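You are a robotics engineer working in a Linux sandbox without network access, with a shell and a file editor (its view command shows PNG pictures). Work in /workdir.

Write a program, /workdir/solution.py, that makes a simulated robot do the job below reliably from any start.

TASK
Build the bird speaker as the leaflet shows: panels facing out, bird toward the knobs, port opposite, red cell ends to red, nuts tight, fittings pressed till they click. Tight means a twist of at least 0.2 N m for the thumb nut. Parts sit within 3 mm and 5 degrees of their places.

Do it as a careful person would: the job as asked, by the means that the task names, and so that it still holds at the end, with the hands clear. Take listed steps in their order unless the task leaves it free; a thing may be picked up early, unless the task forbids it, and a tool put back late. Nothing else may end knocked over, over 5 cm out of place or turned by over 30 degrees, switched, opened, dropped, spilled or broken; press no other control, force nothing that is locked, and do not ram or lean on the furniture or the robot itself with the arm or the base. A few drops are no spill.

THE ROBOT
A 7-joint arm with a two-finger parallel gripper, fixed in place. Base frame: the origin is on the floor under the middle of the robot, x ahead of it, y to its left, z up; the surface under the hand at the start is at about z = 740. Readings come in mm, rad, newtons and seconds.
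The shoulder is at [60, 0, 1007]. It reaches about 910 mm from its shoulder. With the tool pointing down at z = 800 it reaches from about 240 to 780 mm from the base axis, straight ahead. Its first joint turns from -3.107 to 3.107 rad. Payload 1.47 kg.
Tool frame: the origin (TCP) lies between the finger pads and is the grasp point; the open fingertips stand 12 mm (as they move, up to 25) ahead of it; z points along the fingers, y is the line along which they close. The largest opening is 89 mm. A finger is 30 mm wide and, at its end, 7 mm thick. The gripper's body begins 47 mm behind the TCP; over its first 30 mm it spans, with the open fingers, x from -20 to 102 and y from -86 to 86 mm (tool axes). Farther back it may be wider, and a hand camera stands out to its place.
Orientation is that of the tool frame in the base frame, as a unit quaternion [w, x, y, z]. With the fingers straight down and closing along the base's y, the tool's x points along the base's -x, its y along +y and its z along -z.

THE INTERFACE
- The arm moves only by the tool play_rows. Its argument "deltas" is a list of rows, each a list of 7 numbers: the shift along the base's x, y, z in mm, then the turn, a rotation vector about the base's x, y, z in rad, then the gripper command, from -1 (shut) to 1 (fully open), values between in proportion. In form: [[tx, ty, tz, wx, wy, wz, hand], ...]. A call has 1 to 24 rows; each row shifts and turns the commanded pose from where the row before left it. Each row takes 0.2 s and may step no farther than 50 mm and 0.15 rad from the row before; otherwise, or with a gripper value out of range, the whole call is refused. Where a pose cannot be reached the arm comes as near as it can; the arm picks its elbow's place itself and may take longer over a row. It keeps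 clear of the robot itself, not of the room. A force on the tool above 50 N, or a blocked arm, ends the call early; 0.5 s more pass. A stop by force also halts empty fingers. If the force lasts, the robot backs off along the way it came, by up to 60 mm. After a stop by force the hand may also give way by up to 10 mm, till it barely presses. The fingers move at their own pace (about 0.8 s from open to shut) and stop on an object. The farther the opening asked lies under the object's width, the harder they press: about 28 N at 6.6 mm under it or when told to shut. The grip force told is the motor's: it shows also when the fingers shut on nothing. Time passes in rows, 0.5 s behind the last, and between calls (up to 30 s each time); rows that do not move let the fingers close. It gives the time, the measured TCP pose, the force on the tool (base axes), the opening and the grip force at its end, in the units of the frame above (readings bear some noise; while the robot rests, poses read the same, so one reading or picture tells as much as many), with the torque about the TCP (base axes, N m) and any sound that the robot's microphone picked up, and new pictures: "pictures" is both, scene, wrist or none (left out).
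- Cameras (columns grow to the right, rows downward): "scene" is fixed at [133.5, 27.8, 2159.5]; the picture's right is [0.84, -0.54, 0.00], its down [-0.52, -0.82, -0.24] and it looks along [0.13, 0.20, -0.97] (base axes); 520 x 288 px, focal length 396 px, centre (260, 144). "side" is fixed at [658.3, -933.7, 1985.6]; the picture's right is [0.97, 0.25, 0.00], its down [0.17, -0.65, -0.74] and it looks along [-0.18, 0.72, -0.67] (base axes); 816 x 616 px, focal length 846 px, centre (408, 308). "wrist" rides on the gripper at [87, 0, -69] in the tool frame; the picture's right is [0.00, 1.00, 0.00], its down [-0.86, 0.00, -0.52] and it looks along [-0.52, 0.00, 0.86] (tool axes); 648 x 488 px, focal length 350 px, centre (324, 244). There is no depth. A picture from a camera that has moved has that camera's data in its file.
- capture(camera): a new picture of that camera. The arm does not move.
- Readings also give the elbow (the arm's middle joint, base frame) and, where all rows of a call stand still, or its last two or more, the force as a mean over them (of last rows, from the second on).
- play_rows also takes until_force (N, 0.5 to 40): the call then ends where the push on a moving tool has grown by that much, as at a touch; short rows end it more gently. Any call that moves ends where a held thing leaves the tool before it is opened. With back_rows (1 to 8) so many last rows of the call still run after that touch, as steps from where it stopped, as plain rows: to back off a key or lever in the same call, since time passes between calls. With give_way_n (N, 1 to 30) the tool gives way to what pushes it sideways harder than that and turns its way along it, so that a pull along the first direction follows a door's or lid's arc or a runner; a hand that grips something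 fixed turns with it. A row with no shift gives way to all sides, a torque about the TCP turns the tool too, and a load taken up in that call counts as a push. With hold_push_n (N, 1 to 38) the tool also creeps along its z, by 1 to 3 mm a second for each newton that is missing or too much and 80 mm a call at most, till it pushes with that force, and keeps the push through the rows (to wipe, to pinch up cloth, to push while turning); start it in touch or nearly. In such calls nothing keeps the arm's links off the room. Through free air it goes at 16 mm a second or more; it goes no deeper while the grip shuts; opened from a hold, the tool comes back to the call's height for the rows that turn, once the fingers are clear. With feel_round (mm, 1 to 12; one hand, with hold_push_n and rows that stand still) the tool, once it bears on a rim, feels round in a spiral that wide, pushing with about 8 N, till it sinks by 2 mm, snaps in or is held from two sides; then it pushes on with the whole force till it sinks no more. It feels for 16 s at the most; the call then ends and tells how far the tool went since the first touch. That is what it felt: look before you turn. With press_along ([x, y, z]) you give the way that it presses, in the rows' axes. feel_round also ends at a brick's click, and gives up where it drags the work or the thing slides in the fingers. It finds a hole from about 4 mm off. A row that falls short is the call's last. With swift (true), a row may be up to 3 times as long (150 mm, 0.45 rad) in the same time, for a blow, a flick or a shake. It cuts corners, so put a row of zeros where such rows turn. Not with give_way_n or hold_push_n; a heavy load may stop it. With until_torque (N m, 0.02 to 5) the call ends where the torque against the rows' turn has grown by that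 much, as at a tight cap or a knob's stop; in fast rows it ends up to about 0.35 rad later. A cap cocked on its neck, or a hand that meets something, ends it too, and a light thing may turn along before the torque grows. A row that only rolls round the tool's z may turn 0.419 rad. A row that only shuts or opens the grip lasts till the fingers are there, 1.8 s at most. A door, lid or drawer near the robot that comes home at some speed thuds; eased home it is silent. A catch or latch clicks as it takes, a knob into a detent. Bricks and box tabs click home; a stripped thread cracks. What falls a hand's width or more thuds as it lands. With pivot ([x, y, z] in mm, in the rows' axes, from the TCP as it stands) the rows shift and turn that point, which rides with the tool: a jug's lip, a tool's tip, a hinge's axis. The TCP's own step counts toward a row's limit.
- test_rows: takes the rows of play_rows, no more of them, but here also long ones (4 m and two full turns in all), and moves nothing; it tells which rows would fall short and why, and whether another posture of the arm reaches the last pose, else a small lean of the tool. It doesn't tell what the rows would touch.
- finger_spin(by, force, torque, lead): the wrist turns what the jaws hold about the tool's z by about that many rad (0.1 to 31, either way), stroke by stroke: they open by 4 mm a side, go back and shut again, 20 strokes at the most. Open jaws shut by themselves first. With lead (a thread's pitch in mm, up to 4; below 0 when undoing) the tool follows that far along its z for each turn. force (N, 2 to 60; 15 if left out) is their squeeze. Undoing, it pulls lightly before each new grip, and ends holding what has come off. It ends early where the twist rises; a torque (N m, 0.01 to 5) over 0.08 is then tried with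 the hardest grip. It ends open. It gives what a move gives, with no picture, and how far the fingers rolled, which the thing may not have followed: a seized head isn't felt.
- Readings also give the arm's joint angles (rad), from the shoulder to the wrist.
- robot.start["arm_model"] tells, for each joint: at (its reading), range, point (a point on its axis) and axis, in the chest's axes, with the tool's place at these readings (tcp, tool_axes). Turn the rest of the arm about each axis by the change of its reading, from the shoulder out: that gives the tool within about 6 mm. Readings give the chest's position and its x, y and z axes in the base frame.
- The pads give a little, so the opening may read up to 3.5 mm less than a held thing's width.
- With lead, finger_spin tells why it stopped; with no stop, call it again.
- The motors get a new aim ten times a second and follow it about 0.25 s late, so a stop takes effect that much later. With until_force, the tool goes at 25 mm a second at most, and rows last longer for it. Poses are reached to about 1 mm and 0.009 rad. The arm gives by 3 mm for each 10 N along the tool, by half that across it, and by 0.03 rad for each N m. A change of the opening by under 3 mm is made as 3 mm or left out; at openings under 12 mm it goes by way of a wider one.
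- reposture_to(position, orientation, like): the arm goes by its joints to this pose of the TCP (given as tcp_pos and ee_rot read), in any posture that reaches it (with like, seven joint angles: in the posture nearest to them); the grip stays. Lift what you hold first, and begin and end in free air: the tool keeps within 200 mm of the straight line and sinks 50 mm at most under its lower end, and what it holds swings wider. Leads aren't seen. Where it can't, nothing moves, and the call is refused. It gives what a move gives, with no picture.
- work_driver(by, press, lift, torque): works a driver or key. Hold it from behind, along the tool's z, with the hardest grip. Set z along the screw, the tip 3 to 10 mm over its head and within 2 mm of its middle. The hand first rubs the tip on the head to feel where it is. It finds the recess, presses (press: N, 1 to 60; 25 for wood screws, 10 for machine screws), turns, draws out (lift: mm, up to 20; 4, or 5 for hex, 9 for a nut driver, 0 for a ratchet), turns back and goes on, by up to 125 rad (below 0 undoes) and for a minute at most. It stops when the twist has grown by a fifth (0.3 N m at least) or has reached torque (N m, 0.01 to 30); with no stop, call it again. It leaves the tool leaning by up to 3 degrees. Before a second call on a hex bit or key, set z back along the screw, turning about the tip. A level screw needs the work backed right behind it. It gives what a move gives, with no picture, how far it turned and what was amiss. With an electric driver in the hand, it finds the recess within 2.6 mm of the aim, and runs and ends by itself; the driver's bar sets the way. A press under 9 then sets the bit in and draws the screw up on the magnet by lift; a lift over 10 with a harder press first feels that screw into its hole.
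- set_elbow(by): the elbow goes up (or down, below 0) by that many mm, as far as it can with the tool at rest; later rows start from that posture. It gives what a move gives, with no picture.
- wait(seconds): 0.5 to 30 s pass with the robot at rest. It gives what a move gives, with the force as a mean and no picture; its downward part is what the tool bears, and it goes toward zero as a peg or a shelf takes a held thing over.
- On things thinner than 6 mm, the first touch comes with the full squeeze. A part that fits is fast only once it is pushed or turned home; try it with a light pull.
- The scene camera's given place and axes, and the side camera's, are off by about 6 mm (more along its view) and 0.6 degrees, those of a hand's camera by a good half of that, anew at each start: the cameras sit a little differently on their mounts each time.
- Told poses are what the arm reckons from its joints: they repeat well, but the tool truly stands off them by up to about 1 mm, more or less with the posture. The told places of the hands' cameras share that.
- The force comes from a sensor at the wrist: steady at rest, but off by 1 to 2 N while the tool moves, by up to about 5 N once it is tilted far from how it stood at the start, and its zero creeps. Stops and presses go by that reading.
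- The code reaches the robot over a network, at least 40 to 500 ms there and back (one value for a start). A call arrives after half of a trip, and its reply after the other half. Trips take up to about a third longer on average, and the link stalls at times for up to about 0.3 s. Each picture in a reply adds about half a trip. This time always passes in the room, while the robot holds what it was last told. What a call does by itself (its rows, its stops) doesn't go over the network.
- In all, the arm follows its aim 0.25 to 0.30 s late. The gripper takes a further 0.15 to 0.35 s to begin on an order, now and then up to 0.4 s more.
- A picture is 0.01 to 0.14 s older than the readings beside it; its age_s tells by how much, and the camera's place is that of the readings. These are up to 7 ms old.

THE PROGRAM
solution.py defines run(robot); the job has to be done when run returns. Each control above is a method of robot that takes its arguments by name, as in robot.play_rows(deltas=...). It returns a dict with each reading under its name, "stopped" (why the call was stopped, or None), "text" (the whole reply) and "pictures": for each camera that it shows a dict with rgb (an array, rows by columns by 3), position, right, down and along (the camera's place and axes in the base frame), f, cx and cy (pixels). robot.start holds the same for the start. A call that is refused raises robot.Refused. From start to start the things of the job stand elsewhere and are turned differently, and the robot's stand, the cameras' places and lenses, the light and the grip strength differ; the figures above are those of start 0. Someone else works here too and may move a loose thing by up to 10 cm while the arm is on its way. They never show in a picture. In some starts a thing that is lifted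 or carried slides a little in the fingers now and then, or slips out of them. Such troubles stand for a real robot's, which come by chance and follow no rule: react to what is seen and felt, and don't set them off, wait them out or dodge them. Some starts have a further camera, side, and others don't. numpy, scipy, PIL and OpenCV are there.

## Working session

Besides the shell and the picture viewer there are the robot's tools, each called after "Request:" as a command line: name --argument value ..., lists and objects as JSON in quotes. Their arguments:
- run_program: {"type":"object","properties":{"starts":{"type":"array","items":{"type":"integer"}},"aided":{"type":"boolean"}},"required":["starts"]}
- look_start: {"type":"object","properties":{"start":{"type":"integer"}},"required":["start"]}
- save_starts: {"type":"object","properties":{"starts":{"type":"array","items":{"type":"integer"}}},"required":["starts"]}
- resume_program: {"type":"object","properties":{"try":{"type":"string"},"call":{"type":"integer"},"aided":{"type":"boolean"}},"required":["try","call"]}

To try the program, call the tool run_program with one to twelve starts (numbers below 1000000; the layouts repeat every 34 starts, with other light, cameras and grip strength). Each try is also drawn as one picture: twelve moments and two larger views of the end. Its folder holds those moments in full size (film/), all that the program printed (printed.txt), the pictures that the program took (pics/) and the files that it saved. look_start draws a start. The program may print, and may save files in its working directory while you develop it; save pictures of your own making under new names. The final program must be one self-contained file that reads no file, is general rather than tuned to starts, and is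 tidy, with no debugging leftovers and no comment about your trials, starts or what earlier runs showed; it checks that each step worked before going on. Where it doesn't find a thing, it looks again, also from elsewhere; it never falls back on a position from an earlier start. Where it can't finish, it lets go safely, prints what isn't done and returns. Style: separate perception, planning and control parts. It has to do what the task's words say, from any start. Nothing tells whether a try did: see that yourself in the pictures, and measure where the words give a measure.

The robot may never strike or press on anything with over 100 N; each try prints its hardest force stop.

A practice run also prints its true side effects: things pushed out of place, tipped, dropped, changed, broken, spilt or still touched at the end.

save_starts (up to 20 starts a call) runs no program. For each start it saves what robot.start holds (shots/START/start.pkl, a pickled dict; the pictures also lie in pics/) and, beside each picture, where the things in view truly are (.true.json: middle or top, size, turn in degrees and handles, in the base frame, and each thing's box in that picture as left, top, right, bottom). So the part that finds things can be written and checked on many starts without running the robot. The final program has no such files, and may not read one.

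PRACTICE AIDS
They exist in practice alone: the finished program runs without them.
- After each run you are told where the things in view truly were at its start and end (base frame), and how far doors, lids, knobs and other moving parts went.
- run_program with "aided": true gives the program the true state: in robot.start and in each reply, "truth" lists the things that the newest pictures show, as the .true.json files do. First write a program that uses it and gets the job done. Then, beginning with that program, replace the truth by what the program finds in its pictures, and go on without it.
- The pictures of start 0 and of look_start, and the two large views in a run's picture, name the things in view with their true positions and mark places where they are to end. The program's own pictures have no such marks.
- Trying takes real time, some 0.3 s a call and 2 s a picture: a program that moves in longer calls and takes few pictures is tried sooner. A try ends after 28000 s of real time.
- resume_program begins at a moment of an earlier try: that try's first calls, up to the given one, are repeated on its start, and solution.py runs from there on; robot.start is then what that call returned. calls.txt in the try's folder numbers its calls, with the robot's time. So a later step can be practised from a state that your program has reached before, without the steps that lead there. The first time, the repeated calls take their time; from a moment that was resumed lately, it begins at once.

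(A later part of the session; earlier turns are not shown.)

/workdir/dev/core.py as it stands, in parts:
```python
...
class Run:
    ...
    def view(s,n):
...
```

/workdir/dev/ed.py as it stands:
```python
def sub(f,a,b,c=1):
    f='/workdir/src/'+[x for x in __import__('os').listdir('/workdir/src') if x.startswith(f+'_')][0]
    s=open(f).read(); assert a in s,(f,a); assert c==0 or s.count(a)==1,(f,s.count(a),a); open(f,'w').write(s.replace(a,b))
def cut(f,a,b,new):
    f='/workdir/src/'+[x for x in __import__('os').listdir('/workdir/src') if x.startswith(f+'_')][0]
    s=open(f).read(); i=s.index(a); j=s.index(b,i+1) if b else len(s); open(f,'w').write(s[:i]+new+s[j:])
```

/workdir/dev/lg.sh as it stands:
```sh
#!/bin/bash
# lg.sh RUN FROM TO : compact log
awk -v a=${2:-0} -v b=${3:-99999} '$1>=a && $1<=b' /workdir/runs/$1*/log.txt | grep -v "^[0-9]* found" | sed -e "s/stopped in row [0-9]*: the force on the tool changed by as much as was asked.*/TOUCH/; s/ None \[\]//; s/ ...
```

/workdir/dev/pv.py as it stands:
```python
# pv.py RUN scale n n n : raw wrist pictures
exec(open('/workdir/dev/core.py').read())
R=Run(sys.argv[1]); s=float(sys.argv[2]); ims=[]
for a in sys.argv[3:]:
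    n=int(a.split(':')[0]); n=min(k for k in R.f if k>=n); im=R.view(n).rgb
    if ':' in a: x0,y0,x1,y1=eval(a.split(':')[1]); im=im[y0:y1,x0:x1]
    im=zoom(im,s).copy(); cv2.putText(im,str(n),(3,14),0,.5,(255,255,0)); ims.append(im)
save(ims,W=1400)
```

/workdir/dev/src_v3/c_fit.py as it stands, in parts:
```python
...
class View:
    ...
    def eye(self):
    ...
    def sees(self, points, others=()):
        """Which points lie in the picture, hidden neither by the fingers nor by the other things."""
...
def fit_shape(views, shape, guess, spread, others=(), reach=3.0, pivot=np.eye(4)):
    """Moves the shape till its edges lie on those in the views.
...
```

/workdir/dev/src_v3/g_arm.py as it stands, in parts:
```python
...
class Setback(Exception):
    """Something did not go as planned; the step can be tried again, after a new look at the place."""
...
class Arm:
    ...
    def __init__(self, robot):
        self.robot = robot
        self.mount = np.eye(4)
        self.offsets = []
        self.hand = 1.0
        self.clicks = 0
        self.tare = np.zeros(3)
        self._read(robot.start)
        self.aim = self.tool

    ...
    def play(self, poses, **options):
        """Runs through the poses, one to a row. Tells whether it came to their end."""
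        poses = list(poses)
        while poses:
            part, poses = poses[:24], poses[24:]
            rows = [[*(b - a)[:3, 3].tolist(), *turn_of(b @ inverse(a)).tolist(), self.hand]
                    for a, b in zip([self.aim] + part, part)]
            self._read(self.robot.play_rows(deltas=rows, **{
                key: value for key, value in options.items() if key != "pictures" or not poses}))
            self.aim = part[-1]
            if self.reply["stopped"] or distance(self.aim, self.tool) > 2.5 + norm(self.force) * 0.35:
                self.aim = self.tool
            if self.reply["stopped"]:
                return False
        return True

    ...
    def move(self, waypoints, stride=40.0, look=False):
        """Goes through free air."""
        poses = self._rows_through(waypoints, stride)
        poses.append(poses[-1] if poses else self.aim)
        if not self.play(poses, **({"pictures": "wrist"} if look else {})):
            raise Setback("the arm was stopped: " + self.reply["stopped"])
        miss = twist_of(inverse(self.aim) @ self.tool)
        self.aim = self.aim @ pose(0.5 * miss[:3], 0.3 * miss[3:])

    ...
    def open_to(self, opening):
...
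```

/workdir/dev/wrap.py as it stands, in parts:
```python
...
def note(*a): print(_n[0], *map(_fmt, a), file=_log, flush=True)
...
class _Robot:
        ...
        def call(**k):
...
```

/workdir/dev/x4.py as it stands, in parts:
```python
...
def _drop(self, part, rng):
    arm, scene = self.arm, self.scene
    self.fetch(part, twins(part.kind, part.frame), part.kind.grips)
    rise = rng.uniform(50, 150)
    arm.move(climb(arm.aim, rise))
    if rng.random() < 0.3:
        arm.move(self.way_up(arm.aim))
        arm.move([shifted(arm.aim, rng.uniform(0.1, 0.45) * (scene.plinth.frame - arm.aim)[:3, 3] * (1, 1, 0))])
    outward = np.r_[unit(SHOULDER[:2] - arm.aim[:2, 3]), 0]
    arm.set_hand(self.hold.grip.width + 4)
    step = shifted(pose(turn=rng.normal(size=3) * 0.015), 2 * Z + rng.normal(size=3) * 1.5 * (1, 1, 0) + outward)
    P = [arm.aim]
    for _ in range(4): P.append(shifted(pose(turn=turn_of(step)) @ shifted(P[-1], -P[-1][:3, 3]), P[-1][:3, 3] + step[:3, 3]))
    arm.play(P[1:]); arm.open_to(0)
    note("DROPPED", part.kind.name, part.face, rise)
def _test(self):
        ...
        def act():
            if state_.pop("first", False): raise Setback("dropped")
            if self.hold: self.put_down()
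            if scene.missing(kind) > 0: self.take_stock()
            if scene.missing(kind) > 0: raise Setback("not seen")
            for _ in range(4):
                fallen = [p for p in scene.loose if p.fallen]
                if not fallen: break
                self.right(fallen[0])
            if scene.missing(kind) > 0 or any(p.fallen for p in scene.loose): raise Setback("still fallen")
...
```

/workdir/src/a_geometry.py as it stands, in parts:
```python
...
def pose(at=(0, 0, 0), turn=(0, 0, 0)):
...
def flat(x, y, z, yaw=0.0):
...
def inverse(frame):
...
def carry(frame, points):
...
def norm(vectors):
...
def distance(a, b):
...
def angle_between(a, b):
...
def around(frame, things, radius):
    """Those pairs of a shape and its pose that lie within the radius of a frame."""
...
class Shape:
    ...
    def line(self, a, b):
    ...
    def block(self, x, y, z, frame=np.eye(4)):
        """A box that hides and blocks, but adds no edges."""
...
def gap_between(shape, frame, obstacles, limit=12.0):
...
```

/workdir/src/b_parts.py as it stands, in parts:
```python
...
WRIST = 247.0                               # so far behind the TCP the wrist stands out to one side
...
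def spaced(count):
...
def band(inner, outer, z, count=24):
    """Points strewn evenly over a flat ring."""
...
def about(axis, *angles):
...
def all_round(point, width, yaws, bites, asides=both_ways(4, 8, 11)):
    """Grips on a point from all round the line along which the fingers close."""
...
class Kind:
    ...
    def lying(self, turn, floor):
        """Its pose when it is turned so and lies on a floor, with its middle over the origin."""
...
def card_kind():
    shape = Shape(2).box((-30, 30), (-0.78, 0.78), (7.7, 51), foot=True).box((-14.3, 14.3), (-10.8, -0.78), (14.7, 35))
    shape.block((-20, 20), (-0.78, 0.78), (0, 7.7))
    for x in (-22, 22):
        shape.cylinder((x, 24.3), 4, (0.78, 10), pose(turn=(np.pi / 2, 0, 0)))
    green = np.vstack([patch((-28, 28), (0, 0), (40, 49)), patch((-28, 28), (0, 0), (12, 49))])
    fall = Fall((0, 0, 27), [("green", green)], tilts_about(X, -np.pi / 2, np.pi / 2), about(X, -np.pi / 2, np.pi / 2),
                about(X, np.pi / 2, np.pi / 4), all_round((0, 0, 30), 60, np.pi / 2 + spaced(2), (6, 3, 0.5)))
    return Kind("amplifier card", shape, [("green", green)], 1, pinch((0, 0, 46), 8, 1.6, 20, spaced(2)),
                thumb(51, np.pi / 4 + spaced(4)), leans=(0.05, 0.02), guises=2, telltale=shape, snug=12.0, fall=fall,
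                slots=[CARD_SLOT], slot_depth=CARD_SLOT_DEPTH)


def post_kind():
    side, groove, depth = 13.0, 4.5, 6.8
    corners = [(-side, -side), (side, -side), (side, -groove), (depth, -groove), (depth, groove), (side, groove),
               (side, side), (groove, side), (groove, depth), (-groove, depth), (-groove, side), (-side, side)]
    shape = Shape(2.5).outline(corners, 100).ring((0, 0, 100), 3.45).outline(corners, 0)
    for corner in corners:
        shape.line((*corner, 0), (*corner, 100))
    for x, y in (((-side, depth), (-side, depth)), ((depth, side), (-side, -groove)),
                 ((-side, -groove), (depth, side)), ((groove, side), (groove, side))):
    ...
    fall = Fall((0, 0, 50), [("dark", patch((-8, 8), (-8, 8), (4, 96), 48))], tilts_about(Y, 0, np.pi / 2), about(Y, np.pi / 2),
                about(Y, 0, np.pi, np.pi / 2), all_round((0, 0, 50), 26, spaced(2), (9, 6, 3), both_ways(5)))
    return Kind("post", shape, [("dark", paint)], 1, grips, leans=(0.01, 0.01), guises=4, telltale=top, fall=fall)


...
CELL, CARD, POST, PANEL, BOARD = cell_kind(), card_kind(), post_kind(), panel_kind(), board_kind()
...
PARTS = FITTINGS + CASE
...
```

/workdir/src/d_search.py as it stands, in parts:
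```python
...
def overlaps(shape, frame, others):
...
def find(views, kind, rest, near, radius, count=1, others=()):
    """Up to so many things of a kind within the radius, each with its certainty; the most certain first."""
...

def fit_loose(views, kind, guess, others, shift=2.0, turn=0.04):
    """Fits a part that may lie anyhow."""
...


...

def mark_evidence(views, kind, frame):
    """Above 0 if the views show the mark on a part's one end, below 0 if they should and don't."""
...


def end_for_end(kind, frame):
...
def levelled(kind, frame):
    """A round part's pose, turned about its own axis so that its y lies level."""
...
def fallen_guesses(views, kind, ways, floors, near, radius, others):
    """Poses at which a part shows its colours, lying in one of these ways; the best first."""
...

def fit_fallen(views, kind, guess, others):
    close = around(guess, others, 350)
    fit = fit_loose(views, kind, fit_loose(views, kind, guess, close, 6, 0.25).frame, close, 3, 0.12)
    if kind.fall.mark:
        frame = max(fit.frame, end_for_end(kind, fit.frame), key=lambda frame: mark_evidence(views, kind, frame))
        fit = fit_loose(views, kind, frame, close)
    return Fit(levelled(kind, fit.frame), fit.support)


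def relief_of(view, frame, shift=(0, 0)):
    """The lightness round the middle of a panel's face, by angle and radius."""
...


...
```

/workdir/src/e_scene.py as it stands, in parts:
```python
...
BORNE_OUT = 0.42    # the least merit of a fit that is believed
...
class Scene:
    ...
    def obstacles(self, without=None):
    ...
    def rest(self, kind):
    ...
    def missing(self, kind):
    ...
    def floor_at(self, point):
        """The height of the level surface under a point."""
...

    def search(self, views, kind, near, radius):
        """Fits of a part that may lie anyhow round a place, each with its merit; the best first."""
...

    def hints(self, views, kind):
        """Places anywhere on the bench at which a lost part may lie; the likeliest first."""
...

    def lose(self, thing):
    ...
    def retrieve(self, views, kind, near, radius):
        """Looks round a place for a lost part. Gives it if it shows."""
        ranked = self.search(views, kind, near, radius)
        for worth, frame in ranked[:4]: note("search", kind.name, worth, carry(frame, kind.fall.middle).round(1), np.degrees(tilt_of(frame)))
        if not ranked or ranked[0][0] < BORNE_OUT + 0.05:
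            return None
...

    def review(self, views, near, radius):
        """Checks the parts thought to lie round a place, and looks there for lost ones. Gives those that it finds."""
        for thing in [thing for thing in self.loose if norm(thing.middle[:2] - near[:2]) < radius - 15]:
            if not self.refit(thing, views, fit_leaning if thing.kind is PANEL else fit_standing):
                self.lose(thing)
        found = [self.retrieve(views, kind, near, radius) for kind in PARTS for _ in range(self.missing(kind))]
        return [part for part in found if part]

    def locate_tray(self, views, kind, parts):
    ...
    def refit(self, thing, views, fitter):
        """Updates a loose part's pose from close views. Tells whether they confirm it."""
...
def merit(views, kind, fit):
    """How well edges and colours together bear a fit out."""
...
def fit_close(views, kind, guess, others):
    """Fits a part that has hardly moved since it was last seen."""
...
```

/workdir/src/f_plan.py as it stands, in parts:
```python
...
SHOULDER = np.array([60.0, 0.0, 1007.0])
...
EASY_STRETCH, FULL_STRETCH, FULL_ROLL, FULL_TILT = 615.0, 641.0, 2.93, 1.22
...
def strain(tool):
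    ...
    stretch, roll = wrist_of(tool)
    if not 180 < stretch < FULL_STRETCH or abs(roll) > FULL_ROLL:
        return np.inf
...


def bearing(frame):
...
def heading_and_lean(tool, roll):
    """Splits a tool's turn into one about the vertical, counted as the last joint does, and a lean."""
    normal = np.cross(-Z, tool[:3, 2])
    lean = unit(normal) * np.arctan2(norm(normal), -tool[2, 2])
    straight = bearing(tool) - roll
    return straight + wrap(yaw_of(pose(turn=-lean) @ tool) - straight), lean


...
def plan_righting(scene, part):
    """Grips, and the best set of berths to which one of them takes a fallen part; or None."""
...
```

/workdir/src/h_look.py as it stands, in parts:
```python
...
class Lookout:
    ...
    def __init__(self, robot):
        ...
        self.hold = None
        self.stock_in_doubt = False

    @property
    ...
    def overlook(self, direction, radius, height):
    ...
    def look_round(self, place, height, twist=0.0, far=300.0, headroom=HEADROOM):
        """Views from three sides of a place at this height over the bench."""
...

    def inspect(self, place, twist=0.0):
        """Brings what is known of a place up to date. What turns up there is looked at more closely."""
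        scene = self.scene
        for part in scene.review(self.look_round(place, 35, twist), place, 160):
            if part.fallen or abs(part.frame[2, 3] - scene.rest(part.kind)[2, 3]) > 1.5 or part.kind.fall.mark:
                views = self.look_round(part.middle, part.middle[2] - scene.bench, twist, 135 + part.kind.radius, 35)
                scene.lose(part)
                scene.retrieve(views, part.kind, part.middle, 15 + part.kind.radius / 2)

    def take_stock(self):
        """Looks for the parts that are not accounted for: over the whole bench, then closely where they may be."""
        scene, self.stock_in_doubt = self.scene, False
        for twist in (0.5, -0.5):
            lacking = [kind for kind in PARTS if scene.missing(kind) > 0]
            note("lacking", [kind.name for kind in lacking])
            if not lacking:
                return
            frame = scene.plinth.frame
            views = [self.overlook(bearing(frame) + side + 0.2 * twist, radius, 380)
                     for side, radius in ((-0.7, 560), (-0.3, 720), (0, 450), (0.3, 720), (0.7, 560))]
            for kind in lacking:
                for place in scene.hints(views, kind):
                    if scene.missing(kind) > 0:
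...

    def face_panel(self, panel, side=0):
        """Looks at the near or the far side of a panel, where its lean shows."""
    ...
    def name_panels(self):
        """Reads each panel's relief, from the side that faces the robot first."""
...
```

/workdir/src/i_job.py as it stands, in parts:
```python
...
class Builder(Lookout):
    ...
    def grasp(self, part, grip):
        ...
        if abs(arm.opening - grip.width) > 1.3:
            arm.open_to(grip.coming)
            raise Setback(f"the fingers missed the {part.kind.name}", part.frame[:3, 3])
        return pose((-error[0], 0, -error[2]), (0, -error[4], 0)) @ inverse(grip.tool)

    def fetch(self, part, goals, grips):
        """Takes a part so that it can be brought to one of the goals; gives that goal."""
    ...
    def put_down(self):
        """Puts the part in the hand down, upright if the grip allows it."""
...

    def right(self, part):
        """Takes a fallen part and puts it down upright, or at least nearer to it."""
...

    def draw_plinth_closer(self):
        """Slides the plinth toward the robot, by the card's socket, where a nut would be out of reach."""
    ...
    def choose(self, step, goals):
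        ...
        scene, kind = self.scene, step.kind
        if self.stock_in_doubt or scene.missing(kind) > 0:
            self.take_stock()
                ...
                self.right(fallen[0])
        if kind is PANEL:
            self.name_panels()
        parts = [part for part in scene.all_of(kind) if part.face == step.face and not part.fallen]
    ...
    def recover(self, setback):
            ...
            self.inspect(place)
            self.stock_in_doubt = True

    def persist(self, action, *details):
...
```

Request:
run_program --starts '[0,9]' --aided true

```text
start 0: the program ran to its end; ended at 875 s after 208 calls; force stops 0; side effects: none; picture: runs/026_start0/film.png
truly, at the start (base frame, mm): speaker plinth middle [351.0, 387.0, 809.0], turned 163.0 degrees; corner post middle [12.0, 581.0, 796.0], turned -45.0 degrees; corner post middle [91.0, 584.0, 796.0], turned -154.0 degrees; corner post middle [152.0, 522.0, 796.0], turned 104.0 degrees; corner post middle [140.0, 454.0, 796.0], turned -45.0 degrees; bird panel middle [104.0, 631.0, 793.0], turned -45.0 degrees; port panel middle [193.0, 550.0, 793.0], turned -45.0 degrees; rosette panel middle [167.0, 695.0, 793.0], turned -45.0 degrees; rosette panel middle [252.0, 610.0, 793.0], turned -45.0 degrees; top board middle [599.0, 236.0, 761.0], turned -52.0 degrees; small loudspeaker middle [700.0, 169.0, 764.0], turned -52.0 degrees; brass grille middle [643.0, 122.0, 752.0], turned -52.0 degrees; amplifier card middle [484.0, 200.0, 771.0], turned -52.0 degrees; battery cell middle [548.0, 144.0, 755.0], turned -52.0 degrees; wooden knob middle [594.0, 75.0, 754.0], turned -52.0 degrees; battery cell middle [521.0, 123.0, 755.0], turned -52.0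 degrees
truly, at the end (base frame, mm): speaker plinth middle [351.0, 387.0, 809.0], turned 163.0 degrees; corner post middle [12.0, 581.0, 796.0], turned -45.0 degrees; corner post middle [91.0, 584.0, 796.0], turned -154.0 degrees; corner post middle [152.0, 522.0, 796.0], turned 104.0 degrees; corner post middle [528.0, 357.0, 790.0], turned 127.0 degrees; bird panel middle [104.0, 631.0, 793.0], turned -45.0 degrees; port panel middle [193.0, 550.0, 793.0], turned -45.0 degrees; rosette panel middle [167.0, 695.0, 793.0], turned -45.0 degrees; rosette panel middle [252.0, 610.0, 793.0], turned -45.0 degrees; top board middle [599.0, 237.0, 761.0], turned -51.0 degrees; small loudspeaker middle [706.0, 150.0, 764.0], turned -40.0 degrees; brass grille middle [510.0, 226.0, 771.0], turned -52.0 degrees; amplifier card middle [467.0, 193.0, 755.0], turned -39.0 degrees; battery cell middle [547.0, 145.0, 755.0], turned -52.0 degrees; wooden knob middle [593.0, 75.0, 754.0], turned -51.0 degrees; battery cell middle [521.0, 123.0, 755.0], turned -52.0 degrees
post ok; knob ok; thum ok; loud ok; ampl FAIL; gril ok; built 2

start 9: the program ran to its end; ended at 1284 s after 265 calls; force stops 0; side effects: spk post3 on the floor; spk card is still touched; picture: runs/026_start9/film.png
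truly, at the start (base frame, mm): speaker plinth middle [294.0, 437.0, 809.0], turned -144.0 degrees; corner post middle [-76.0, 624.0, 796.0], turned -45.0 degrees; corner post middle [-33.0, 582.0, 796.0], turned 45.0 degrees; corner post middle [1.0, 631.0, 796.0], turned 38.0 degrees; corner post middle [52.0, 497.0, 796.0], turned -45.0 degrees; bird panel middle [16.0, 674.0, 793.0], turned -45.0 degrees; port panel middle [105.0, 593.0, 793.0], turned -45.0 degrees; rosette panel middle [80.0, 737.0, 793.0], turned -45.0 degrees; rosette panel middle [164.0, 652.0, 793.0], turned -45.0 degrees; top board middle [475.0, 257.0, 761.0], turned -42.0 degrees; small loudspeaker middle [585.0, 208.0, 764.0], turned -42.0 degrees; brass grille middle [538.0, 152.0, 752.0], turned -42.0 degrees; amplifier card middle [368.0, 202.0, 771.0], turned -42.0 degrees; battery cell middle [440.0, 158.0, 755.0], turned -42.0 degrees; wooden knob middle [497.0, 97.0, 754.0], turned -42.0 degrees; battery cell middle [417.0, 132.0, 755.0], turned -42.0 degrees
truly, at the end (base frame, mm): speaker plinth middle [294.0, 437.0, 809.0], turned -144.0 degrees; corner post middle [-76.0, 624.0, 796.0], turned -45.0 degrees; corner post middle [-33.0, 582.0, 796.0], turned 45.0 degrees; corner post middle [1.0, 631.0, 796.0], turned 38.0 degrees; corner post middle [-430.0, 310.0, 13.0], turned -114.0 degrees; bird panel middle [15.0, 673.0, 793.0], turned -45.0 degrees; port panel middle [105.0, 593.0, 793.0], turned -45.0 degrees; rosette panel middle [80.0, 737.0, 793.0], turned -45.0 degrees; rosette panel middle [164.0, 652.0, 793.0], turned -45.0 degrees; top board middle [473.0, 259.0, 761.0], turned -41.0 degrees; small loudspeaker middle [571.0, 227.0, 764.0], turned -35.0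 degrees; brass grille middle [531.0, 160.0, 752.0], turned -41.0 degrees; amplifier card middle [365.0, 217.0, 856.0], turned 139.0 degrees; battery cell middle [436.0, 162.0, 755.0], turned -41.0 degrees; wooden knob middle [489.0, 107.0, 754.0], turned -41.0 degrees; battery cell middle [414.0, 137.0, 755.0], turned -41.0 degrees
post FAIL; knob ok; thum ok; loud ok; ~~~~~~~~~^^
Refused: row 1 steps farther than a row can; nothing moved

built 1
```

```bash
cd /workdir && W=150 dev/lg.sh 026_start0 14 | grep -v "^[0-9]* spot 0.[6-9]"
```

```text
17 tray 0.63 [-61.0 -99.3 -5.7 | 6 -0 1]
17 lacking []
17 ===== 0 cell t 79.30
17 plan 0.05 0.00 0.00 0.00
22 grip 25.90 28.20 [-0.1 0.2 0. ] [0.1 -0.2 0.2 | 3 -2 5]
28 DROPPED post 101.53
28 SETBACK dropped None
32 search post 0.53 [214.2 410.8 761.2] 104.45
32 search post 0.49 [ 53.2 561.3 814.4] 0.39
32 search post 0.45 [215.7 414. 753.6] 89.43
32 search post 0.41 [207.7 414.5 759.4] 89.92
36 search post 0.49 [227.1 404.6 767.6] 85.79
36 search post 0.49 [214.4 410.1 753.3] 89.56
36 search post 0.43 [215.7 409.2 756.9] 83.05
36 search post 0.40 [213.2 411.5 767.5] 62.37
36 plan 6.28 0.00 0.00 1.18
37 spot 0.30 0.88 [-0.5 0.6 0.2 | 6 11 -3]
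37 SETBACK the post is not where it was seen [182.34 426.63 763.93]
42 spot 0.51 0.73 [6.7 -2.0 0.5 | -28 -117 -21]
42 plan 5.22 0.00 0.00 1.05
43 spot 0.57 0.89 [5.3 1.5 1.3 | 11 -63 54]
48 grip 25.90 28.30 [-0.1 0.1 0.2] [-0.3 0.3 0.4 | -1 -3 2]
51 held 0.57 [-0.5 0.1 -0.7 | 0 14 0]
54 laid [-0.8 -0.5 -2.2 | 2 0 -6] [0.2 0.3 0.9]
59 search post 0.99 [530.3 356.9 790.2] 0.45
59 search post 0.75 [530.3 356.9 796.4] 0.15
59 search post 0.48 [530.3 356.9 814.4] 0.10
59 search post 0.42 [540. 348.7 791.9] 0.45
63 search post 0.84 [529.4 356.7 790.3] 0.30
63 search post 0.57 [529.5 356.9 796.1] 0.21
63 search post 0.07 [542.2 335.2 753.4] 89.85
63 search post 0.07 [507.8 379. 753.4] 90.14
63 TEST post True
63 plan 0.54 0.00 0.00 0.00
68 grip 23.60 28.20 [-0.1 -0.3 -0. ] [-0.2 -0.3 -0.2 | -1 -2 -1]
72 DROPPED knob 121.66
72 SETBACK dropped None
76 search knob 1.09 [552. 49.3 754.9] 0.00
76 search knob 1.06 [551.9 49.6 753.8] 179.43
76 search knob 1.05 [551.9 49.6 753.8] 179.43
76 search knob 1.05 [552. 49.4 756.1] 3.01
81 search knob 1.09 [551.5 48.4 755. ] 0.00
81 search knob 1.02 [551.5 48.4 755.1] 1.05
81 search knob 1.01 [551.5 48.3 755.1] 1.04
81 search knob 1.01 [551.5 48.3 755. ] 1.04
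81 TEST knob True
81 plan 4.46 0.00 0.00 0.00
82 spot 0.52 0.91 [0.1 -1.3 0.0 | 0 -0 0]
86 grip 25.60 28.20 [-0.2 -0.3 0. ] [-0.0 -0.4 0.0 | -0 0 -4]
90 DROPPED thumb nut 134.58
90 SETBACK dropped None
94 search thumb nut 0.78 [430.2 198.8 759. ] 88.78
94 search thumb nut 0.77 [514.5 76.5 748.8] 0.00
94 search thumb nut 0.58 [429. 202.2 754.9] 0.00
94 search thumb nut 0.51 [430. 197.7 753.1] 90.29
99 search thumb nut 0.89 [429.9 198.5 758.4] 82.90
99 search thumb nut 0.62 [430.1 197.9 759.1] 92.07
99 search thumb nut 0.55 [430.1 198.5 760.7] 102.03
99 search thumb nut 0.50 [429.2 198.8 756.8] 40.49
99 plan 19.43 3.55 0.00 1.18
105 grip 25.60 27.60 [-0.1 -0.7 3.4] [-0.5 0.7 -1.8 | -4 -1 7]
108 held 0.51 [0.2 -0.1 1.5 | 0 0 0]
110 laid [1.3 -0.1 -6.1 | 0 -1 1] [ 0.1 -0.2 0.3]
115 search thumb nut 1.06 [459.7 319.3 749. ] 0.00
115 search thumb nut 0.99 [459.7 319.1 749.4] 2.54
115 search thumb nut 0.98 [459.7 319.1 749.4] 2.77
115 search thumb nut 0.98 [459.7 319.1 749.3] 2.65
120 search thumb nut 0.92 [459.6 318.1 749. ] 0.00
120 search thumb nut 0.85 [459.9 317.4 747.5] 8.25
120 search thumb nut 0.83 [460.4 317.7 748.2] 13.46
120 search thumb nut 0.82 [459.9 318.1 748.6] 6.25
120 TEST thumb nut True
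120 plan 0.02 0.00 0.00 0.00
125 grip 52.70 27.80 [-0.1 -0.2 -0.1] [-0.2 0.2 -0.5 | -2 -2 -1]
129 DROPPED loudspeaker 98.24
129 SETBACK dropped None
133 search loudspeaker 1.02 [706.6 149.7 778.6] 0.00
133 search loudspeaker 0.59 [706.7 147.3 772.6] 0.00
133 search loudspeaker 0.53 [706.3 149.8 777.7] 17.20
133 search loudspeaker 0.47 [706.9 148.5 779.8] 32.38
133 TEST loudspeaker True
133 plan 0.28 0.00 0.00 0.00
138 grip 1.60 24.30 [-0.1 -0.1 -0.4] [0.2 0.2 -0.0 | 2 -2 -2]
142 DROPPED amplifier card 74.16
142 SETBACK dropped None
146 spot 0.17 0.00 [-2.2 3.8 -0.0 | -0 -0 -0]
146 search thumb nut 0.74 [624. 121.4 772.9] 0.00
146 search thumb nut 0.67 [484.4 112.4 748.8] 0.00
146 search thumb nut 0.56 [452.6 168.8 750.7] 91.29
146 search thumb nut 0.56 [451.6 169.7 758.9] 90.48
146 search amplifier card 1.10 [467.1 188.8 761.6] 90.83
146 search amplifier card 1.10 [470. 192.4 761.8] 90.72
146 search amplifier card 1.10 [467.1 188.8 761.6] 90.84
146 search amplifier card 1.09 [470. 192.4 761.8] 90.80
150 search thumb nut 0.48 [620.3 116.4 770.5] 85.79
150 search thumb nut 0.46 [625.4 127.2 767.5] 120.01
150 search thumb nut 0.45 [626.8 132.9 771.3] 66.38
150 search thumb nut 0.43 [622.6 118.3 774.4] 46.85
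155 search amplifier card 0.80 [465.2 187.9 756.9] 90.52
155 search amplifier card 0.78 [466.6 187.1 760. ] 91.94
155 search amplifier card 0.78 [466.6 187.1 760. ] 91.93
155 search amplifier card 0.78 [466.6 187.1 760. ] 91.97
155 plan 6.34 0.40 0.00 0.92
157 spot 0.57 0.55 [0.6 0.3 0.4 | -4 -5 0]
162 grip 0.00 20.10 [-0.1 -0.2 0.4] [0.1 -0.0 -0.0 | 1 -0 -5]
163 SETBACK the fingers missed the thumb nut [628.24 118.06 769.32]
168 spot 0.56 0.84 [-0.4 -0.8 -0.2 | 0 15 -27]
168 spot 0.55 0.92 [-0.4 -0.5 -0.1 | -0 8 7]
168 spot 0.57 0.96 [-0.1 -0.6 -0.1 | -0 0 -0]
168 spot 0.54 0.94 [-2.1 0.3 0.0 | 0 0 0]
168 spot 0.54 0.78 [-1.2 -0.9 -0.3 | -0 0 -0]
168 spot 0.51 0.70 [0.5 0.1 -1.2 | 10 3 -0]
168 plan 7.07 2.75 0.00 0.92
169 spot 0.55 0.46 [0.2 -0.4 -0.0 | 0 1 0]
174 grip 0.00 22.70 [-0.3 0.2 0.2] [-0.7 0.1 0.1 | -6 -3 3]
175 SETBACK the fingers missed the thumb nut [629.27 118.71 768.46]
180 spot 0.59 0.96 [-0.3 0.2 -0.1 | -0 0 -0]
180 spot 0.57 0.96 [1.9 -0.4 -0.1 | -0 -0 0]
180 spot 0.55 0.80 [-0.3 0.3 -0.3 | 0 0 -0]
180 spot 0.52 0.72 [0.1 0.6 0.0 | 9 -3 -0]
180 plan 6.84 2.75 0.00 0.92
181 spot 0.59 0.49 [0.2 -0.8 0.3 | 0 -1 -0]
185 grip 0.00 23.00 [-0.1 0. -0.1] [0.2 0.1 0.5 | -3 -4 1]
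186 SETBACK the fingers missed the thumb nut [628.95 118.79 768.22]
186 TEST amplifier card False
186 plan 3.76 0.00 0.00 0.00
188 spot 0.41 0.75 [1.3 -1.4 -0.2 | 0 0 -0]
192 grip 59.90 27.50 [ 0. -0.2 0. ] [-0.2 -0.0 -0.5 | -0 -2 3]
198 DROPPED grille 137.96
198 SETBACK dropped None
202 search grille 1.16 [509.9 224.3 767.7] 8.51
202 search grille 1.16 [509.9 224.3 767.7] 8.58
202 search grille 0.93 [508.6 223.6 770.7] 0.00
202 search grille 0.79 [510.8 224.7 766.8] 25.92
207 search grille 0.67 [510.4 221.8 763.9] 4.86
207 search grille 0.65 [510.2 221.4 763.8] 7.69
207 search grille 0.59 [509.7 224.3 765.1] 155.33
207 search grille 0.49 [508.5 221.8 770.8] 132.42
207 TEST grille True
```

```bash
cd /workdir && W=170 dev/lg.sh 026_start9 215 | grep -v "^[0-9]* spot 0.[6-9]"; tail -25 runs/026_start9/log.txt | cut -c1-2500 | grep Traceback | sed 's/File "[^"]*"//g; s/[~^]//g; s/  */ /g' | cut -c1-900
```

```text
216 search amplifier card 1.22 [187.4 348.5 751.4] 90.47
216 search amplifier card 1.17 [187.3 348.4 752.1] 90.44
216 search amplifier card 1.17 [187.3 348.4 752.1] 90.42
216 search amplifier card 1.17 [187.3 348.4 752.1] 90.48
220 search amplifier card 0.96 [186.8 348.6 751.3] 90.49
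220 search amplifier card 0.90 [186.7 348.5 751.4] 90.86
220 search amplifier card 0.90 [186.7 348.5 751.4] 90.82
220 search amplifier card 0.58 [187.5 348.2 755.8] 93.29
220 plan 5.92 1.50 0.00 1.18
229 grip 60.00 27.60 [0. 0.4 3.2] [-0.7 -0.3 -0.0 | 3 -3 -5]
232 held 0.79 [0.8 -0.1 0.2 | -0 8 0]
232 fittings tray 0.77 [-14.6 1.7 0.1 | 0 -0 22]
233 held 0.79 [0.7 -0.0 0.3 | -1 8 1]
233 fittings tray 0.66 [-0.5 0.2 0.4 | 0 -0 1]
242 SETBACK the arm does not get to its place None
247 plinth 0.80 [0.1 -0.6 1.3 | -0 0 2]
248 held 0.80 [0.6 0.0 0.5 | -1 8 1]
248 fittings tray 0.65 [-0.2 -0.5 -0.4 | -0 -0 -9]
249 held 0.79 [0.5 0.1 0.6 | -1 8 1]
249 fittings tray 0.65 [0.3 0.5 -0.2 | -0 0 2]
258 SETBACK the arm does not get to its place None
263 plinth 0.80 [-0.5 -0.0 1.2 | -0 0 -0]
265 Traceback (most recent call last): File "solution.py" line 2460 in run try: b.run() ~~~~~^^ File "solution.py" line 2510 in _test ok = self.persist(act) File "solutio
265 Traceback (most recent call last): , line 2460, in run try: b.run() , line 2510, in _test ok = self.persist(act) , line 2373, in persist action(*details) , line 2502, in act if self.hold: self.put_down() , line 2224, in put_down return self.set_in_slot(goal) if kind.slots and tilt_of(goal) < UPRIGHT else self.lay_down(goal) , line 2207, in lay_down self.travel(shifted(goal, 30 * Z) @ inverse(hold.held), look=True) , line 1818, in travel arm.move([*self.way_up(arm.aim), *self.way_up(goal)[::-1], goal], look=look) , line 1690, in move if not self.play(poses, **({"pictures": "wrist"} if look else {})): , line 1670, in play self._read(self.robot.play_rows(deltas=rows, **{ key: value for key, value in options.items() if key != "pictures" or not poses})) , line 2448, in call o = getattr(self._r, name)(**k) , line 68, in call return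 self._answer() , line 54, in _answer raise Refused(got["re
```

```bash
cd /workdir && python3 dev/tt.py 026_start0 corner 28 44; python3 dev/pv.py 026_start0 0.7 34 35 36 | tail -1; W=150 dev/lg.sh 026_start9 14 60 | head; sed -n '234,242p;264,265p' runs/026_start9/replies.txt | sed -E 's/force: \[[^]]*\] \| moment[^|]*\|//; s/\| chest.*//; s/mean force[^|]*\|//; s/width.*joint angles//; s/\[\[\(.*//' | cut -c1-260
```

```text
28 [(corn 12 581 796 -45 0) (corn 91 584 796 -154 0) (corn 152 522 796 104 0) (corn 229 404 765 -17 75)] roll -7.8
14 tray 0.65 [-55.3 -35.3 -15.3 | 0 0 -1573]
18 tray 0.74 [59.9 -15.4 -4.3 | -95 -0 -0]
18 lacking []
18 ===== 0 cell t 86.80
18 plan 0.10 0.00 0.00 0.00
19 spot 0.83 0.72 [0.2 0.1 -0.2 | 3 3 -1]
23 grip 26.00 27.80 [0.1 0.1 0.2] [0.2 -0.2 0.4 | -0 -4 -0]
27 DROPPED post 129.77
27 SETBACK dropped None
31 spot 0.73 0.97 [-0.1 1.7 -0.1 | 18 0 -2]
234 play_rows {'until_force': 4.0} 22 rows [ -1.54   0.22 -64.8   -0.    -0.     0.  ] hand -1.00 -> t: 1253.6 | tcp_pos: [351.0, 201.3, 848.1] | ee_rot: [-0.232, 0.757, 0.35, 0.501] |  : [-0.389, 0.702, 0.499, 3.082, -0.581, -1.407, -0.632] | elbow: [277.1, -
235 play_rows {} 4 rows [ -0.21   0.54 -52.29  -0.    -0.    -0.  ] hand -1.00 -> t: 1254.4 | tcp_pos: [351.0, 201.3, 848.1] | ee_rot: [-0.232, 0.757, 0.35, 0.501] |  : [-0.389, 0.702, 0.499, 3.082, -0.581, -1.407, -0.632] | elbow: [277.1, -62.0, 1201.0] | out
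236 play_rows {} 4 rows [ -0.21   0.54 -52.29  -0.    -0.    -0.  ] hand -1.00 -> t: 1255.2 | tcp_pos: [351.0, 201.3, 848.1] | ee_rot: [-0.232, 0.757, 0.35, 0.501] |  : [-0.389, 0.702, 0.499, 3.082, -0.581, -1.407, -0.632] | elbow: [277.1, -62.0, 1201.0] | out
237 play_rows {} 4 rows [ -0.21   0.54 -52.29  -0.    -0.    -0.  ] hand -1.00 -> t: 1255.9 | tcp_pos: [351.0, 201.3, 848.1] | ee_rot: [-0.232, 0.757, 0.35, 0.501] |  : [-0.389, 0.702, 0.499, 3.082, -0.581, -1.407, -0.632] | elbow: [277.1, -62.0, 1201.0] | out
238 play_rows {} 4 rows [ -0.21   0.54 -52.29  -0.    -0.    -0.  ] hand -1.00 -> t: 1256.7 | tcp_pos: [351.0, 201.3, 848.1] | ee_rot: [-0.231, 0.757, 0.349, 0.501] |  : [-0.389, 0.702, 0.499, 3.082, -0.581, -1.407, -0.632] | elbow: [277.1, -62.0, 1201.0] | ou
239 play_rows {} 4 rows [ -0.21   0.54 -52.29   0.    -0.     0.  ] hand -1.00 -> t: 1257.4 | tcp_pos: [351.0, 201.3, 848.1] | ee_rot: [-0.232, 0.757, 0.35, 0.501] |  : [-0.389, 0.702, 0.499, 3.082, -0.581, -1.407, -0.632] | elbow: [277.1, -62.0, 1201.0] | out
240 play_rows {} 4 rows [ -0.21   0.54 -52.29  -0.    -0.    -0.  ] hand -1.00 -> t: 1258.2 | tcp_pos: [351.0, 201.3, 848.1] | ee_rot: [-0.232, 0.757, 0.35, 0.501] |  : [-0.389, 0.702, 0.499, 3.082, -0.581, -1.407, -0.632] | elbow: [277.1, -62.0, 1201.0] | out
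241 play_rows {} 4 rows [ -0.21   0.54 -52.29  -0.    -0.    -0.  ] hand -1.00 -> t: 1258.9 | tcp_pos: [351.0, 201.3, 848.1] | ee_rot: [-0.232, 0.757, 0.35, 0.501] |  : [-0.389, 0.702, 0.499, 3.082, -0.581, -1.407, -0.632] | elbow: [277.1, -62.0, 1201.0] | out
242 play_rows {} 4 rows [ -0.21   0.54 -52.29  -0.    -0.    -0.  ] hand -1.00 -> t: 1259.7 | tcp_pos: [351.0, 201.4, 848.1] | ee_rot: [-0.231, 0.757, 0.349, 0.501] |  : [-0.389, 0.702, 0.499, 3.082, -0.581, -1.407, -0.632] | elbow: [277.1, -62.0, 1201.0] | ou
264 play_rows {} 24 rows [-113.07   89.05   65.69   -1.42   -1.02    1.42] hand -1.00 -> t: 1283.6 | tcp_pos: [350.9, 201.3, 867.3] | ee_rot: [-0.231, 0.757, 0.349, 0.501] |  : [-0.424, 0.564, 0.541, 3.117, -0.585, -1.356, -0.536] | elbow: [248.0, -55.0, 1231.
```

View /workdir/v/m.png

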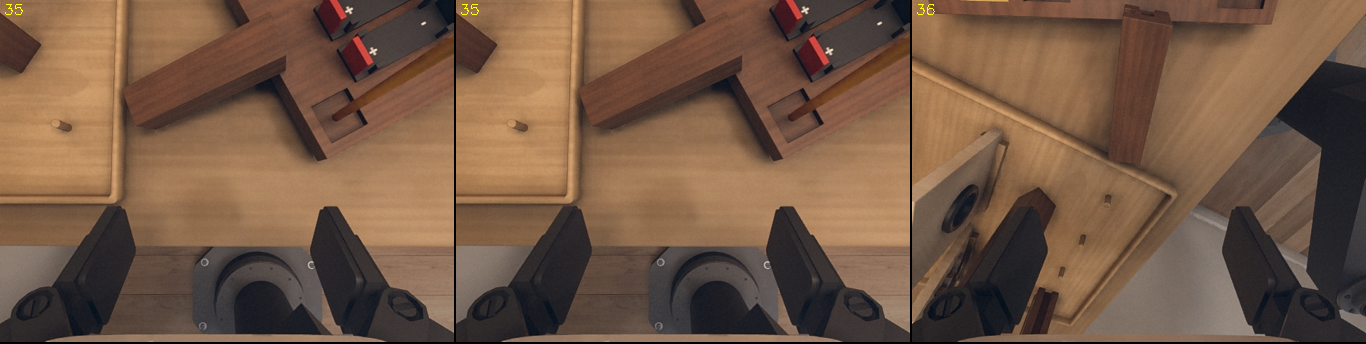

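```bash
cd /workdir && cat > dev/om.py <<'EOF'
# om.py RUN scale pattern call... : overlay pictures cropped round the green dots
import sys,glob,cv2,numpy as np
d=sorted(glob.glob(f'/workdir/runs/{sys.argv[1]}*'))[0]; s=float(sys.argv[2]); ims=[]
for n in sys.argv[4:]:
    for f in sorted(glob.glob(f'{d}/o_{int(n):04d}_*{sys.argv[3]}*.jpg'))[-1:]:
        im=cv2.imread(f); g=(im[...,1].astype(int)-np.maximum(im[...,0],im[...,2])>70)
        ys,xs=np.nonzero(g)
        if len(xs): im=im[max(ys.min()-60,0):ys.max()+60,max(xs.min()-60,0):xs.max()+60]
        im=(255*(im/255.)**.7).astype(np.uint8)
        im=cv2.resize(im,None,fx=s,fy=s,interpolation=cv2.INTER_AREA); cv2.putText(im,n,(3,14),0,.5,(0,255,255)); ims.append(im)
W=1400;x=y=h=0;pos=[]
for i in ims:
    if x+i.shape[1]>W and x: x=0;y+=h;h=0
    pos.append((x,y)); x+=i.shape[1]+2; h=max(h,i.shape[0]+2)
C=np.zeros((y+h,max(p[0]+i.shape[1] for p,i in zip(pos,ims)),3),np.uint8)
for (x,y),i in zip(pos,ims): C[y:y+i.shape[0],x:x+i.shape[1]]=i
cv2.imwrite('/workdir/v/m.png',C)
EOF
ls runs/026_start0 | grep -E "o_0(15[1-5]|20[3-7])"; python3 dev/om.py 026_start0 0.6 found 152 153 154 155 204 205 206 207; python3 dev/tt.py 026_start0 "ampl|bras" 140 208
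```

```text
o_0152_147_found.jpg
o_0153_148_found.jpg
o_0155_149_found.jpg
o_0204_235_found.jpg
o_0205_236_found.jpg
o_0207_237_found.jpg
140 [(bras 643 122 752 -51 0) (ampl 483 200 861 -51 2)] roll -2.2
141 [(bras 643 122 752 -51 0) (ampl 469 194 755 -39 88)] roll -4.2
162 [(bras 643 123 752 -53 0) (ampl 469 194 755 -39 88)] roll -0.2
163 [(bras 643 122 752 -51 0) (ampl 469 194 755 -39 88)] roll -0.2
192 [(bras 644 122 752 -51 0) (ampl 469 194 755 -39 88)] roll 0.0
193 [(bras 643 122 766 -51 0) (ampl 469 194 755 -39 88)] roll 0.0
194 [(bras 643 122 905 -51 0) (ampl 469 194 755 -39 88)] roll -0.1
195 [(bras 643 122 910 -51 0) (ampl 469 194 755 -39 88)] roll -0.1
196 [(bras 513 227 909 -51 0) (ampl 469 194 755 -39 88)] roll -0.1
197 [(bras 510 226 771 -52 8) (ampl 467 193 755 -39 88)] roll 2.5
```

View /workdir/v/m.png

```text
The path /workdir/v/m.png does not exist. Please provide a valid path.
```

```bash
cd /workdir && python3 dev/om.py 026_start0 0.6 found 152 153 155 204 205 207
```

```text
(no output)
```

View /workdir/v/m.png

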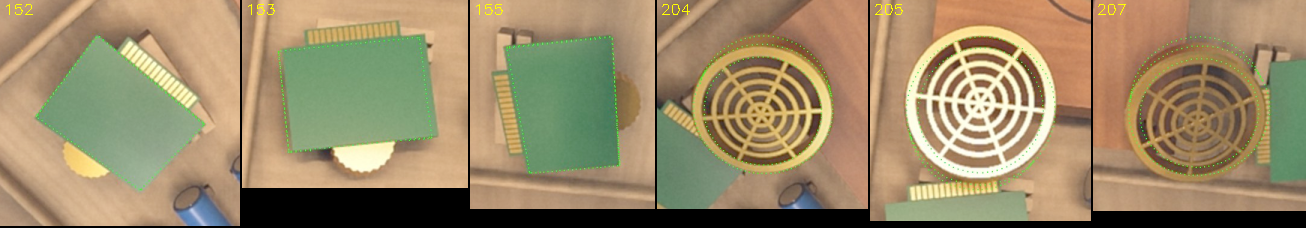

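```bash
cd /workdir && grep -h "found amplifier" runs/02[16]*/log.txt | awk '{printf "%s ", $5}'; echo; sed -n '242p;264p' runs/026_start9/replies.txt | grep -o "elbow: [^|]*|[^|]*|" | cut -c1-250; cat > /tmp/e4.py <<'EOF'
exec(open('/workdir/dev/ed.py').read())
sub('b','''    shape.block((-20, 20), (-0.78, 0.78), (0, 7.7))
''','''    shape.block((-20, 20), (-0.78, 0.78), (0, 7.7))
    for y in (-0.78, 0.78):
        shape.line((-20, y, 7.7), (-20, y, 0)).line((-20, y, 0), (20, y, 0)).line((20, y, 0), (20, y, 7.7))
''')
sub('b','all_round((0, 0, 50), 26, spaced(2)','all_round((0, 0, 50), 26, spaced(4)')
cut('d','def fit_loose(','def mark_evidence(','''def reach_for(views, frame, shift):
    """How many pixels to search for edges that may be off by so many mm."""
    return max(0.7 * shift * np.mean([view.focal / distance(view.camera, frame) for view in views]), 3)


def fit_loose(views, kind, guess, others, shift=2.0, turn=0.04):
    """Fits a part that may lie anyhow."""
    return fit_shape(views, kind.shape, guess, [shift] * 3 + [turn] * 3, others, reach_for(views, guess, shift), pose(kind.fall.middle))


def fit_lying(views, kind, guess, others):
    """Fits a part that lies still on a level floor."""
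    pivot = inverse(guess) @ pose(carry(guess, kind.fall.middle))
    for shift, turn in ((6, 0.2), (2, 0.05)):
        fit = fit_shape(views, kind.shape, guess, [shift, shift, 0.4, 0.02, 0.02, turn], others, reach_for(views, guess, shift), pivot)
        guess = fit.frame
    return fit


def polish(views, kind, fit, others):
    """Starts anew from poses round a fit, whose edges may have caught on the wrong ones."""
    middle = pose(kind.fall.middle)
    nudges = [nudge for way in (X, Y, Z, -X, -Y, -Z) for nudge in (pose(3.5 * way), pose(turn=0.14 * way))]
    nudges += about(Z, *spaced(kind.guises)[1:])
    for _ in range(4):
        fits = [fit_loose(views, kind, fit.frame @ middle @ nudge @ inverse(middle), others, 3, 0.12) for nudge in nudges]
        best = max(fits, key=lambda fit: fit.support)
        if best.support < fit.support + 0.01:
            break
        fit = best
    return fit


''')
cut('d','def fit_fallen(','def relief_of(','''def fit_fallen(views, kind, guess, others):
    close = around(guess, others, 350)
    fit = fit_loose(views, kind, fit_loose(views, kind, guess, close, 6, 0.25).frame, close, 3, 0.12)
    if kind.fall.mark:
        frame = max(fit.frame, end_for_end(kind, fit.frame), key=lambda frame: mark_evidence(views, kind, frame))
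        fit = fit_loose(views, kind, frame, close)
    return fit


''')
cut('e','    def search(self','    def hints(','''    def worth(self, views, kind, fit):
        """The merit of a fit, less where it floats or sinks in, or where a thing of its colour lies right behind it."""
        points, middle = carry(fit.frame, kind.shape.skin), carry(fit.frame, kind.fall.middle)
        others = around(fit.frame, self.obstacles(), 350)
        gap = min(points[:, 2].min() - self.floor_at(middle), gap_between(kind.shape, fit.frame, others))
        alike = [(thing.shape, thing.frame) for thing in self.loose if thing.kind.paint[0][0] == kind.paint[0][0]]
        backed = np.mean([not view.sees(np.array([2 * middle - view.eye]), alike)[0] for view in views])
        mark = np.clip(mark_evidence(views, kind, fit.frame), -0.1, 0.1)
        return merit(views, kind, fit) + mark - 0.3 * backed ** 2 - 0.02 * np.clip(abs(gap) - 3, 0, 10)

    def search(self, views, kind, near, radius):
        """Poses of a part that may lie anyhow round a place, each with its worth; the best first."""
        others = around(pose(near), self.obstacles(), radius + 300)
        floors = {self.floor_at(near + offset) for offset in band(0, radius + 10, 0, 60)}
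        standing = {self.rest(kind)[2, 3], *(() if kind.slots else (kind.lying(np.eye(4), floor)[2, 3] for floor in floors))}
        level = [fit_close(views, kind, frame, others)
                 for height in standing for _, frame in find(views, kind, flat(0, 0, height), near, radius, 1, others)]
        level += [fit_lying(views, kind, guess, others)
                  for guess in fallen_guesses(views, kind, kind.fall.rests, floors, near, radius, others)[:8]]
        guesses = fallen_guesses(views, kind, kind.fall.turns, {self.bench + 18, *floors}, near, radius, others)[:12]
        guesses += [thing.frame for thing in self.lost if thing.kind is kind and norm(thing.middle - near) < 30]
        free = sorted(level + [fit_fallen(views, kind, guess, others) for guess in guesses], key=lambda fit: -self.worth(views, kind, fit))
        ranked = [(self.worth(views, kind, fit) + 0.08, fit) for fit in level]
        ranked += [(self.worth(views, kind, fit), fit) for fit in free + [polish(views, kind, fit, others) for fit in free[:2]]]
        return [(worth, levelled(kind, fit.frame)) for worth, fit in sorted(ranked, key=lambda entry: -entry[0])
                if not overlaps(kind.shape, fit.frame, others)]

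''')
sub('e','''        for thing in [thing for thing in self.loose if norm(thing.middle[:2] - near[:2]) < radius - 15]:
            if not self.refit(thing, views, fit_leaning if thing.kind is PANEL else fit_standing):
                self.lose(thing)
        found = [self.retrieve(views, kind, near, radius) for kind in PARTS for _ in range(self.missing(kind))]
        return [part for part in found if part]
''','''        known = [thing for thing in self.loose if norm(thing.middle[:2] - near[:2]) < radius - 15]
        found = [self.retrieve(views, kind, near, radius) for kind in PARTS for _ in range(self.missing(kind))]
        for thing in known:
            if not self.refit(thing, views, fit_leaning if thing.kind is PANEL else fit_standing):
                self.lose(thing)
        if any(thing in self.lost for thing in known):
            found += [self.retrieve(views, kind, near, radius) for kind in PARTS for _ in range(self.missing(kind))]
        return [part for part in found if part]
''')
sub('e','ranked[:4]: note','ranked[:2]: note')
sub('e','if not ranked or ranked[0][0] < BORNE_OUT + 0.05:','if not ranked or ranked[0][0] < BORNE_OUT + 0.08:')
cut('h','    def inspect(','    def face_panel','''    def inspect(self, place, twist=0.0):
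        """Brings what is known of a place up to date. What turns up there is looked at more closely."""
        scene, views = self.scene, self.look_round(place, 35, twist)
        for part in scene.review(views, place, 160):
            if part.fallen or abs(part.frame[2, 3] - scene.rest(part.kind)[2, 3]) > 1.5 or part.kind.fall.mark:
                close = self.look_round(part.middle, part.middle[2] - scene.bench, twist + 0.6, 135 + part.kind.radius, 35)
                scene.lose(part)
                scene.retrieve(close + views[1:2], part.kind, part.middle, 15 + part.kind.radius / 2)

    def seek(self, kind):
        """Looks for the parts of a kind that are not accounted for: over the whole bench, then closely where they may be."""
        scene, frame = self.scene, self.scene.plinth.frame
        for twist in (0.5, -0.5):
            if scene.missing(kind) > 0:
                note("lacking", kind.name)
                views = [self.overlook(bearing(frame) + side + 0.2 * twist, radius, 380)
                         for side, radius in ((-0.7, 560), (-0.3, 720), (0, 450), (0.3, 720), (0.7, 560))]
                for place in scene.hints(views, kind):
                    if scene.missing(kind) > 0:
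                        self.inspect(place, twist)

''')
sub('h','''        self.take_stock()
''','''        for kind in PARTS:
            self.seek(kind)
''')
sub('h','''        self.stock_in_doubt = False
''','')
sub('i','''            self.stock_in_doubt = True
''','')
cut('i','        if self.stock_in_doubt or','        if kind is PANEL:\n            self.name_panels()','''        self.right_fallen()
        self.seek(kind)
        self.right_fallen()
''')
cut('i','    def right(self, part):','    def draw_plinth_closer','''    def right_fallen(self):
        """Takes each fallen part and puts it down upright; one that lies upside down, by way of its side."""
        for _ in range(4):
            part = max((part for part in self.scene.loose if part.fallen), key=lambda part: part.top, default=None)
            if part is None:
                return
            plan = plan_righting(self.scene, part)
            if plan is None:
                self.scene.lose(part)
                raise Setback(f"the fallen {part.kind.name} cannot be taken up", part.middle)
            self.fetch(part, *plan)
            self.put_down()

''')
sub('i','''            arm.open_to(grip.coming)
            raise Setback(f"the fingers missed''','''            arm.open_to(grip.coming)
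            if part.kind in PARTS:
                self.scene.lose(part)
            raise Setback(f"the fingers missed''')
# arm
sub('f','''    if not 180 < stretch < FULL_STRETCH or abs(roll) > FULL_ROLL:''','''    cramped = norm(carry(tool, -WRIST * Z)[:2] - SHOULDER[:2]) < 240
    if cramped or stretch > FULL_STRETCH or abs(roll) > FULL_ROLL:''')
sub('f','''    """Splits a tool's turn into one about the vertical, counted as the last joint does, and a lean."""''',
'''    """Splits a tool's turn into a lean, and one about the vertical on that side of the last joint's stop where the roll is."""''')
sub('f','''    straight = bearing(tool) - roll
''','''    straight = bearing(tool) - np.clip(roll, -1.2, 1.2) * np.cos(norm(lean)) ** 2
''')
sub('g','''            if self.reply["stopped"] or distance(self.aim, self.tool) > 2.5 + norm(self.force) * 0.35:
                self.aim = self.tool
            if self.reply["stopped"]:
                return False
''','''            short = distance(self.aim, self.tool) - norm(self.force) * 0.35 + 100 * max(angle_between(self.aim, self.tool) - 0.05, 0)
            self.hitch = self.reply["stopped"] or short > 12 and "hold_push_n" not in options and "it fell short"
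            if self.hitch or short > 2.5:
                self.aim = self.tool
            if self.hitch:
                return False
''')
sub('g','''raise Setback("the arm was stopped: " + self.reply["stopped"])''','''raise Setback("the arm was stopped: " + self.hitch)''')
sub('g','''        self.clicks = 0
''','''        self.clicks = 0
        self.hitch = None   # why the last move ended early
''')
EOF
python3 /tmp/e4.py; sed -i 's/if scene.missing(kind) > 0: self.take_stock()/self.seek(kind)/; s/^            for _ in range(4):$/            for _ in range(1):/; s/self.right(fallen\[0\])/self.right_fallen()/' dev/x4.py; python3 dev/build.py
```

```text
0.35 0.37 0.47 0.55 0.37 0.45 0.47 0.48 0.35 0.47 0.31 0.45 0.34 0.46 
elbow: [277.1, -62.0, 1201.0] | out of reach, approached as far as the arm can: row 1 (row 1: the arm would meet the robot's body; short by 17.0 mm and 0.0 rad) |
elbow: [248.0, -55.0, 1231.0] | out of reach, approached as far as the arm can: row 1 (row 1: the arm would meet the robot's body; short by 18.0 mm and 0.0 rad) |
```

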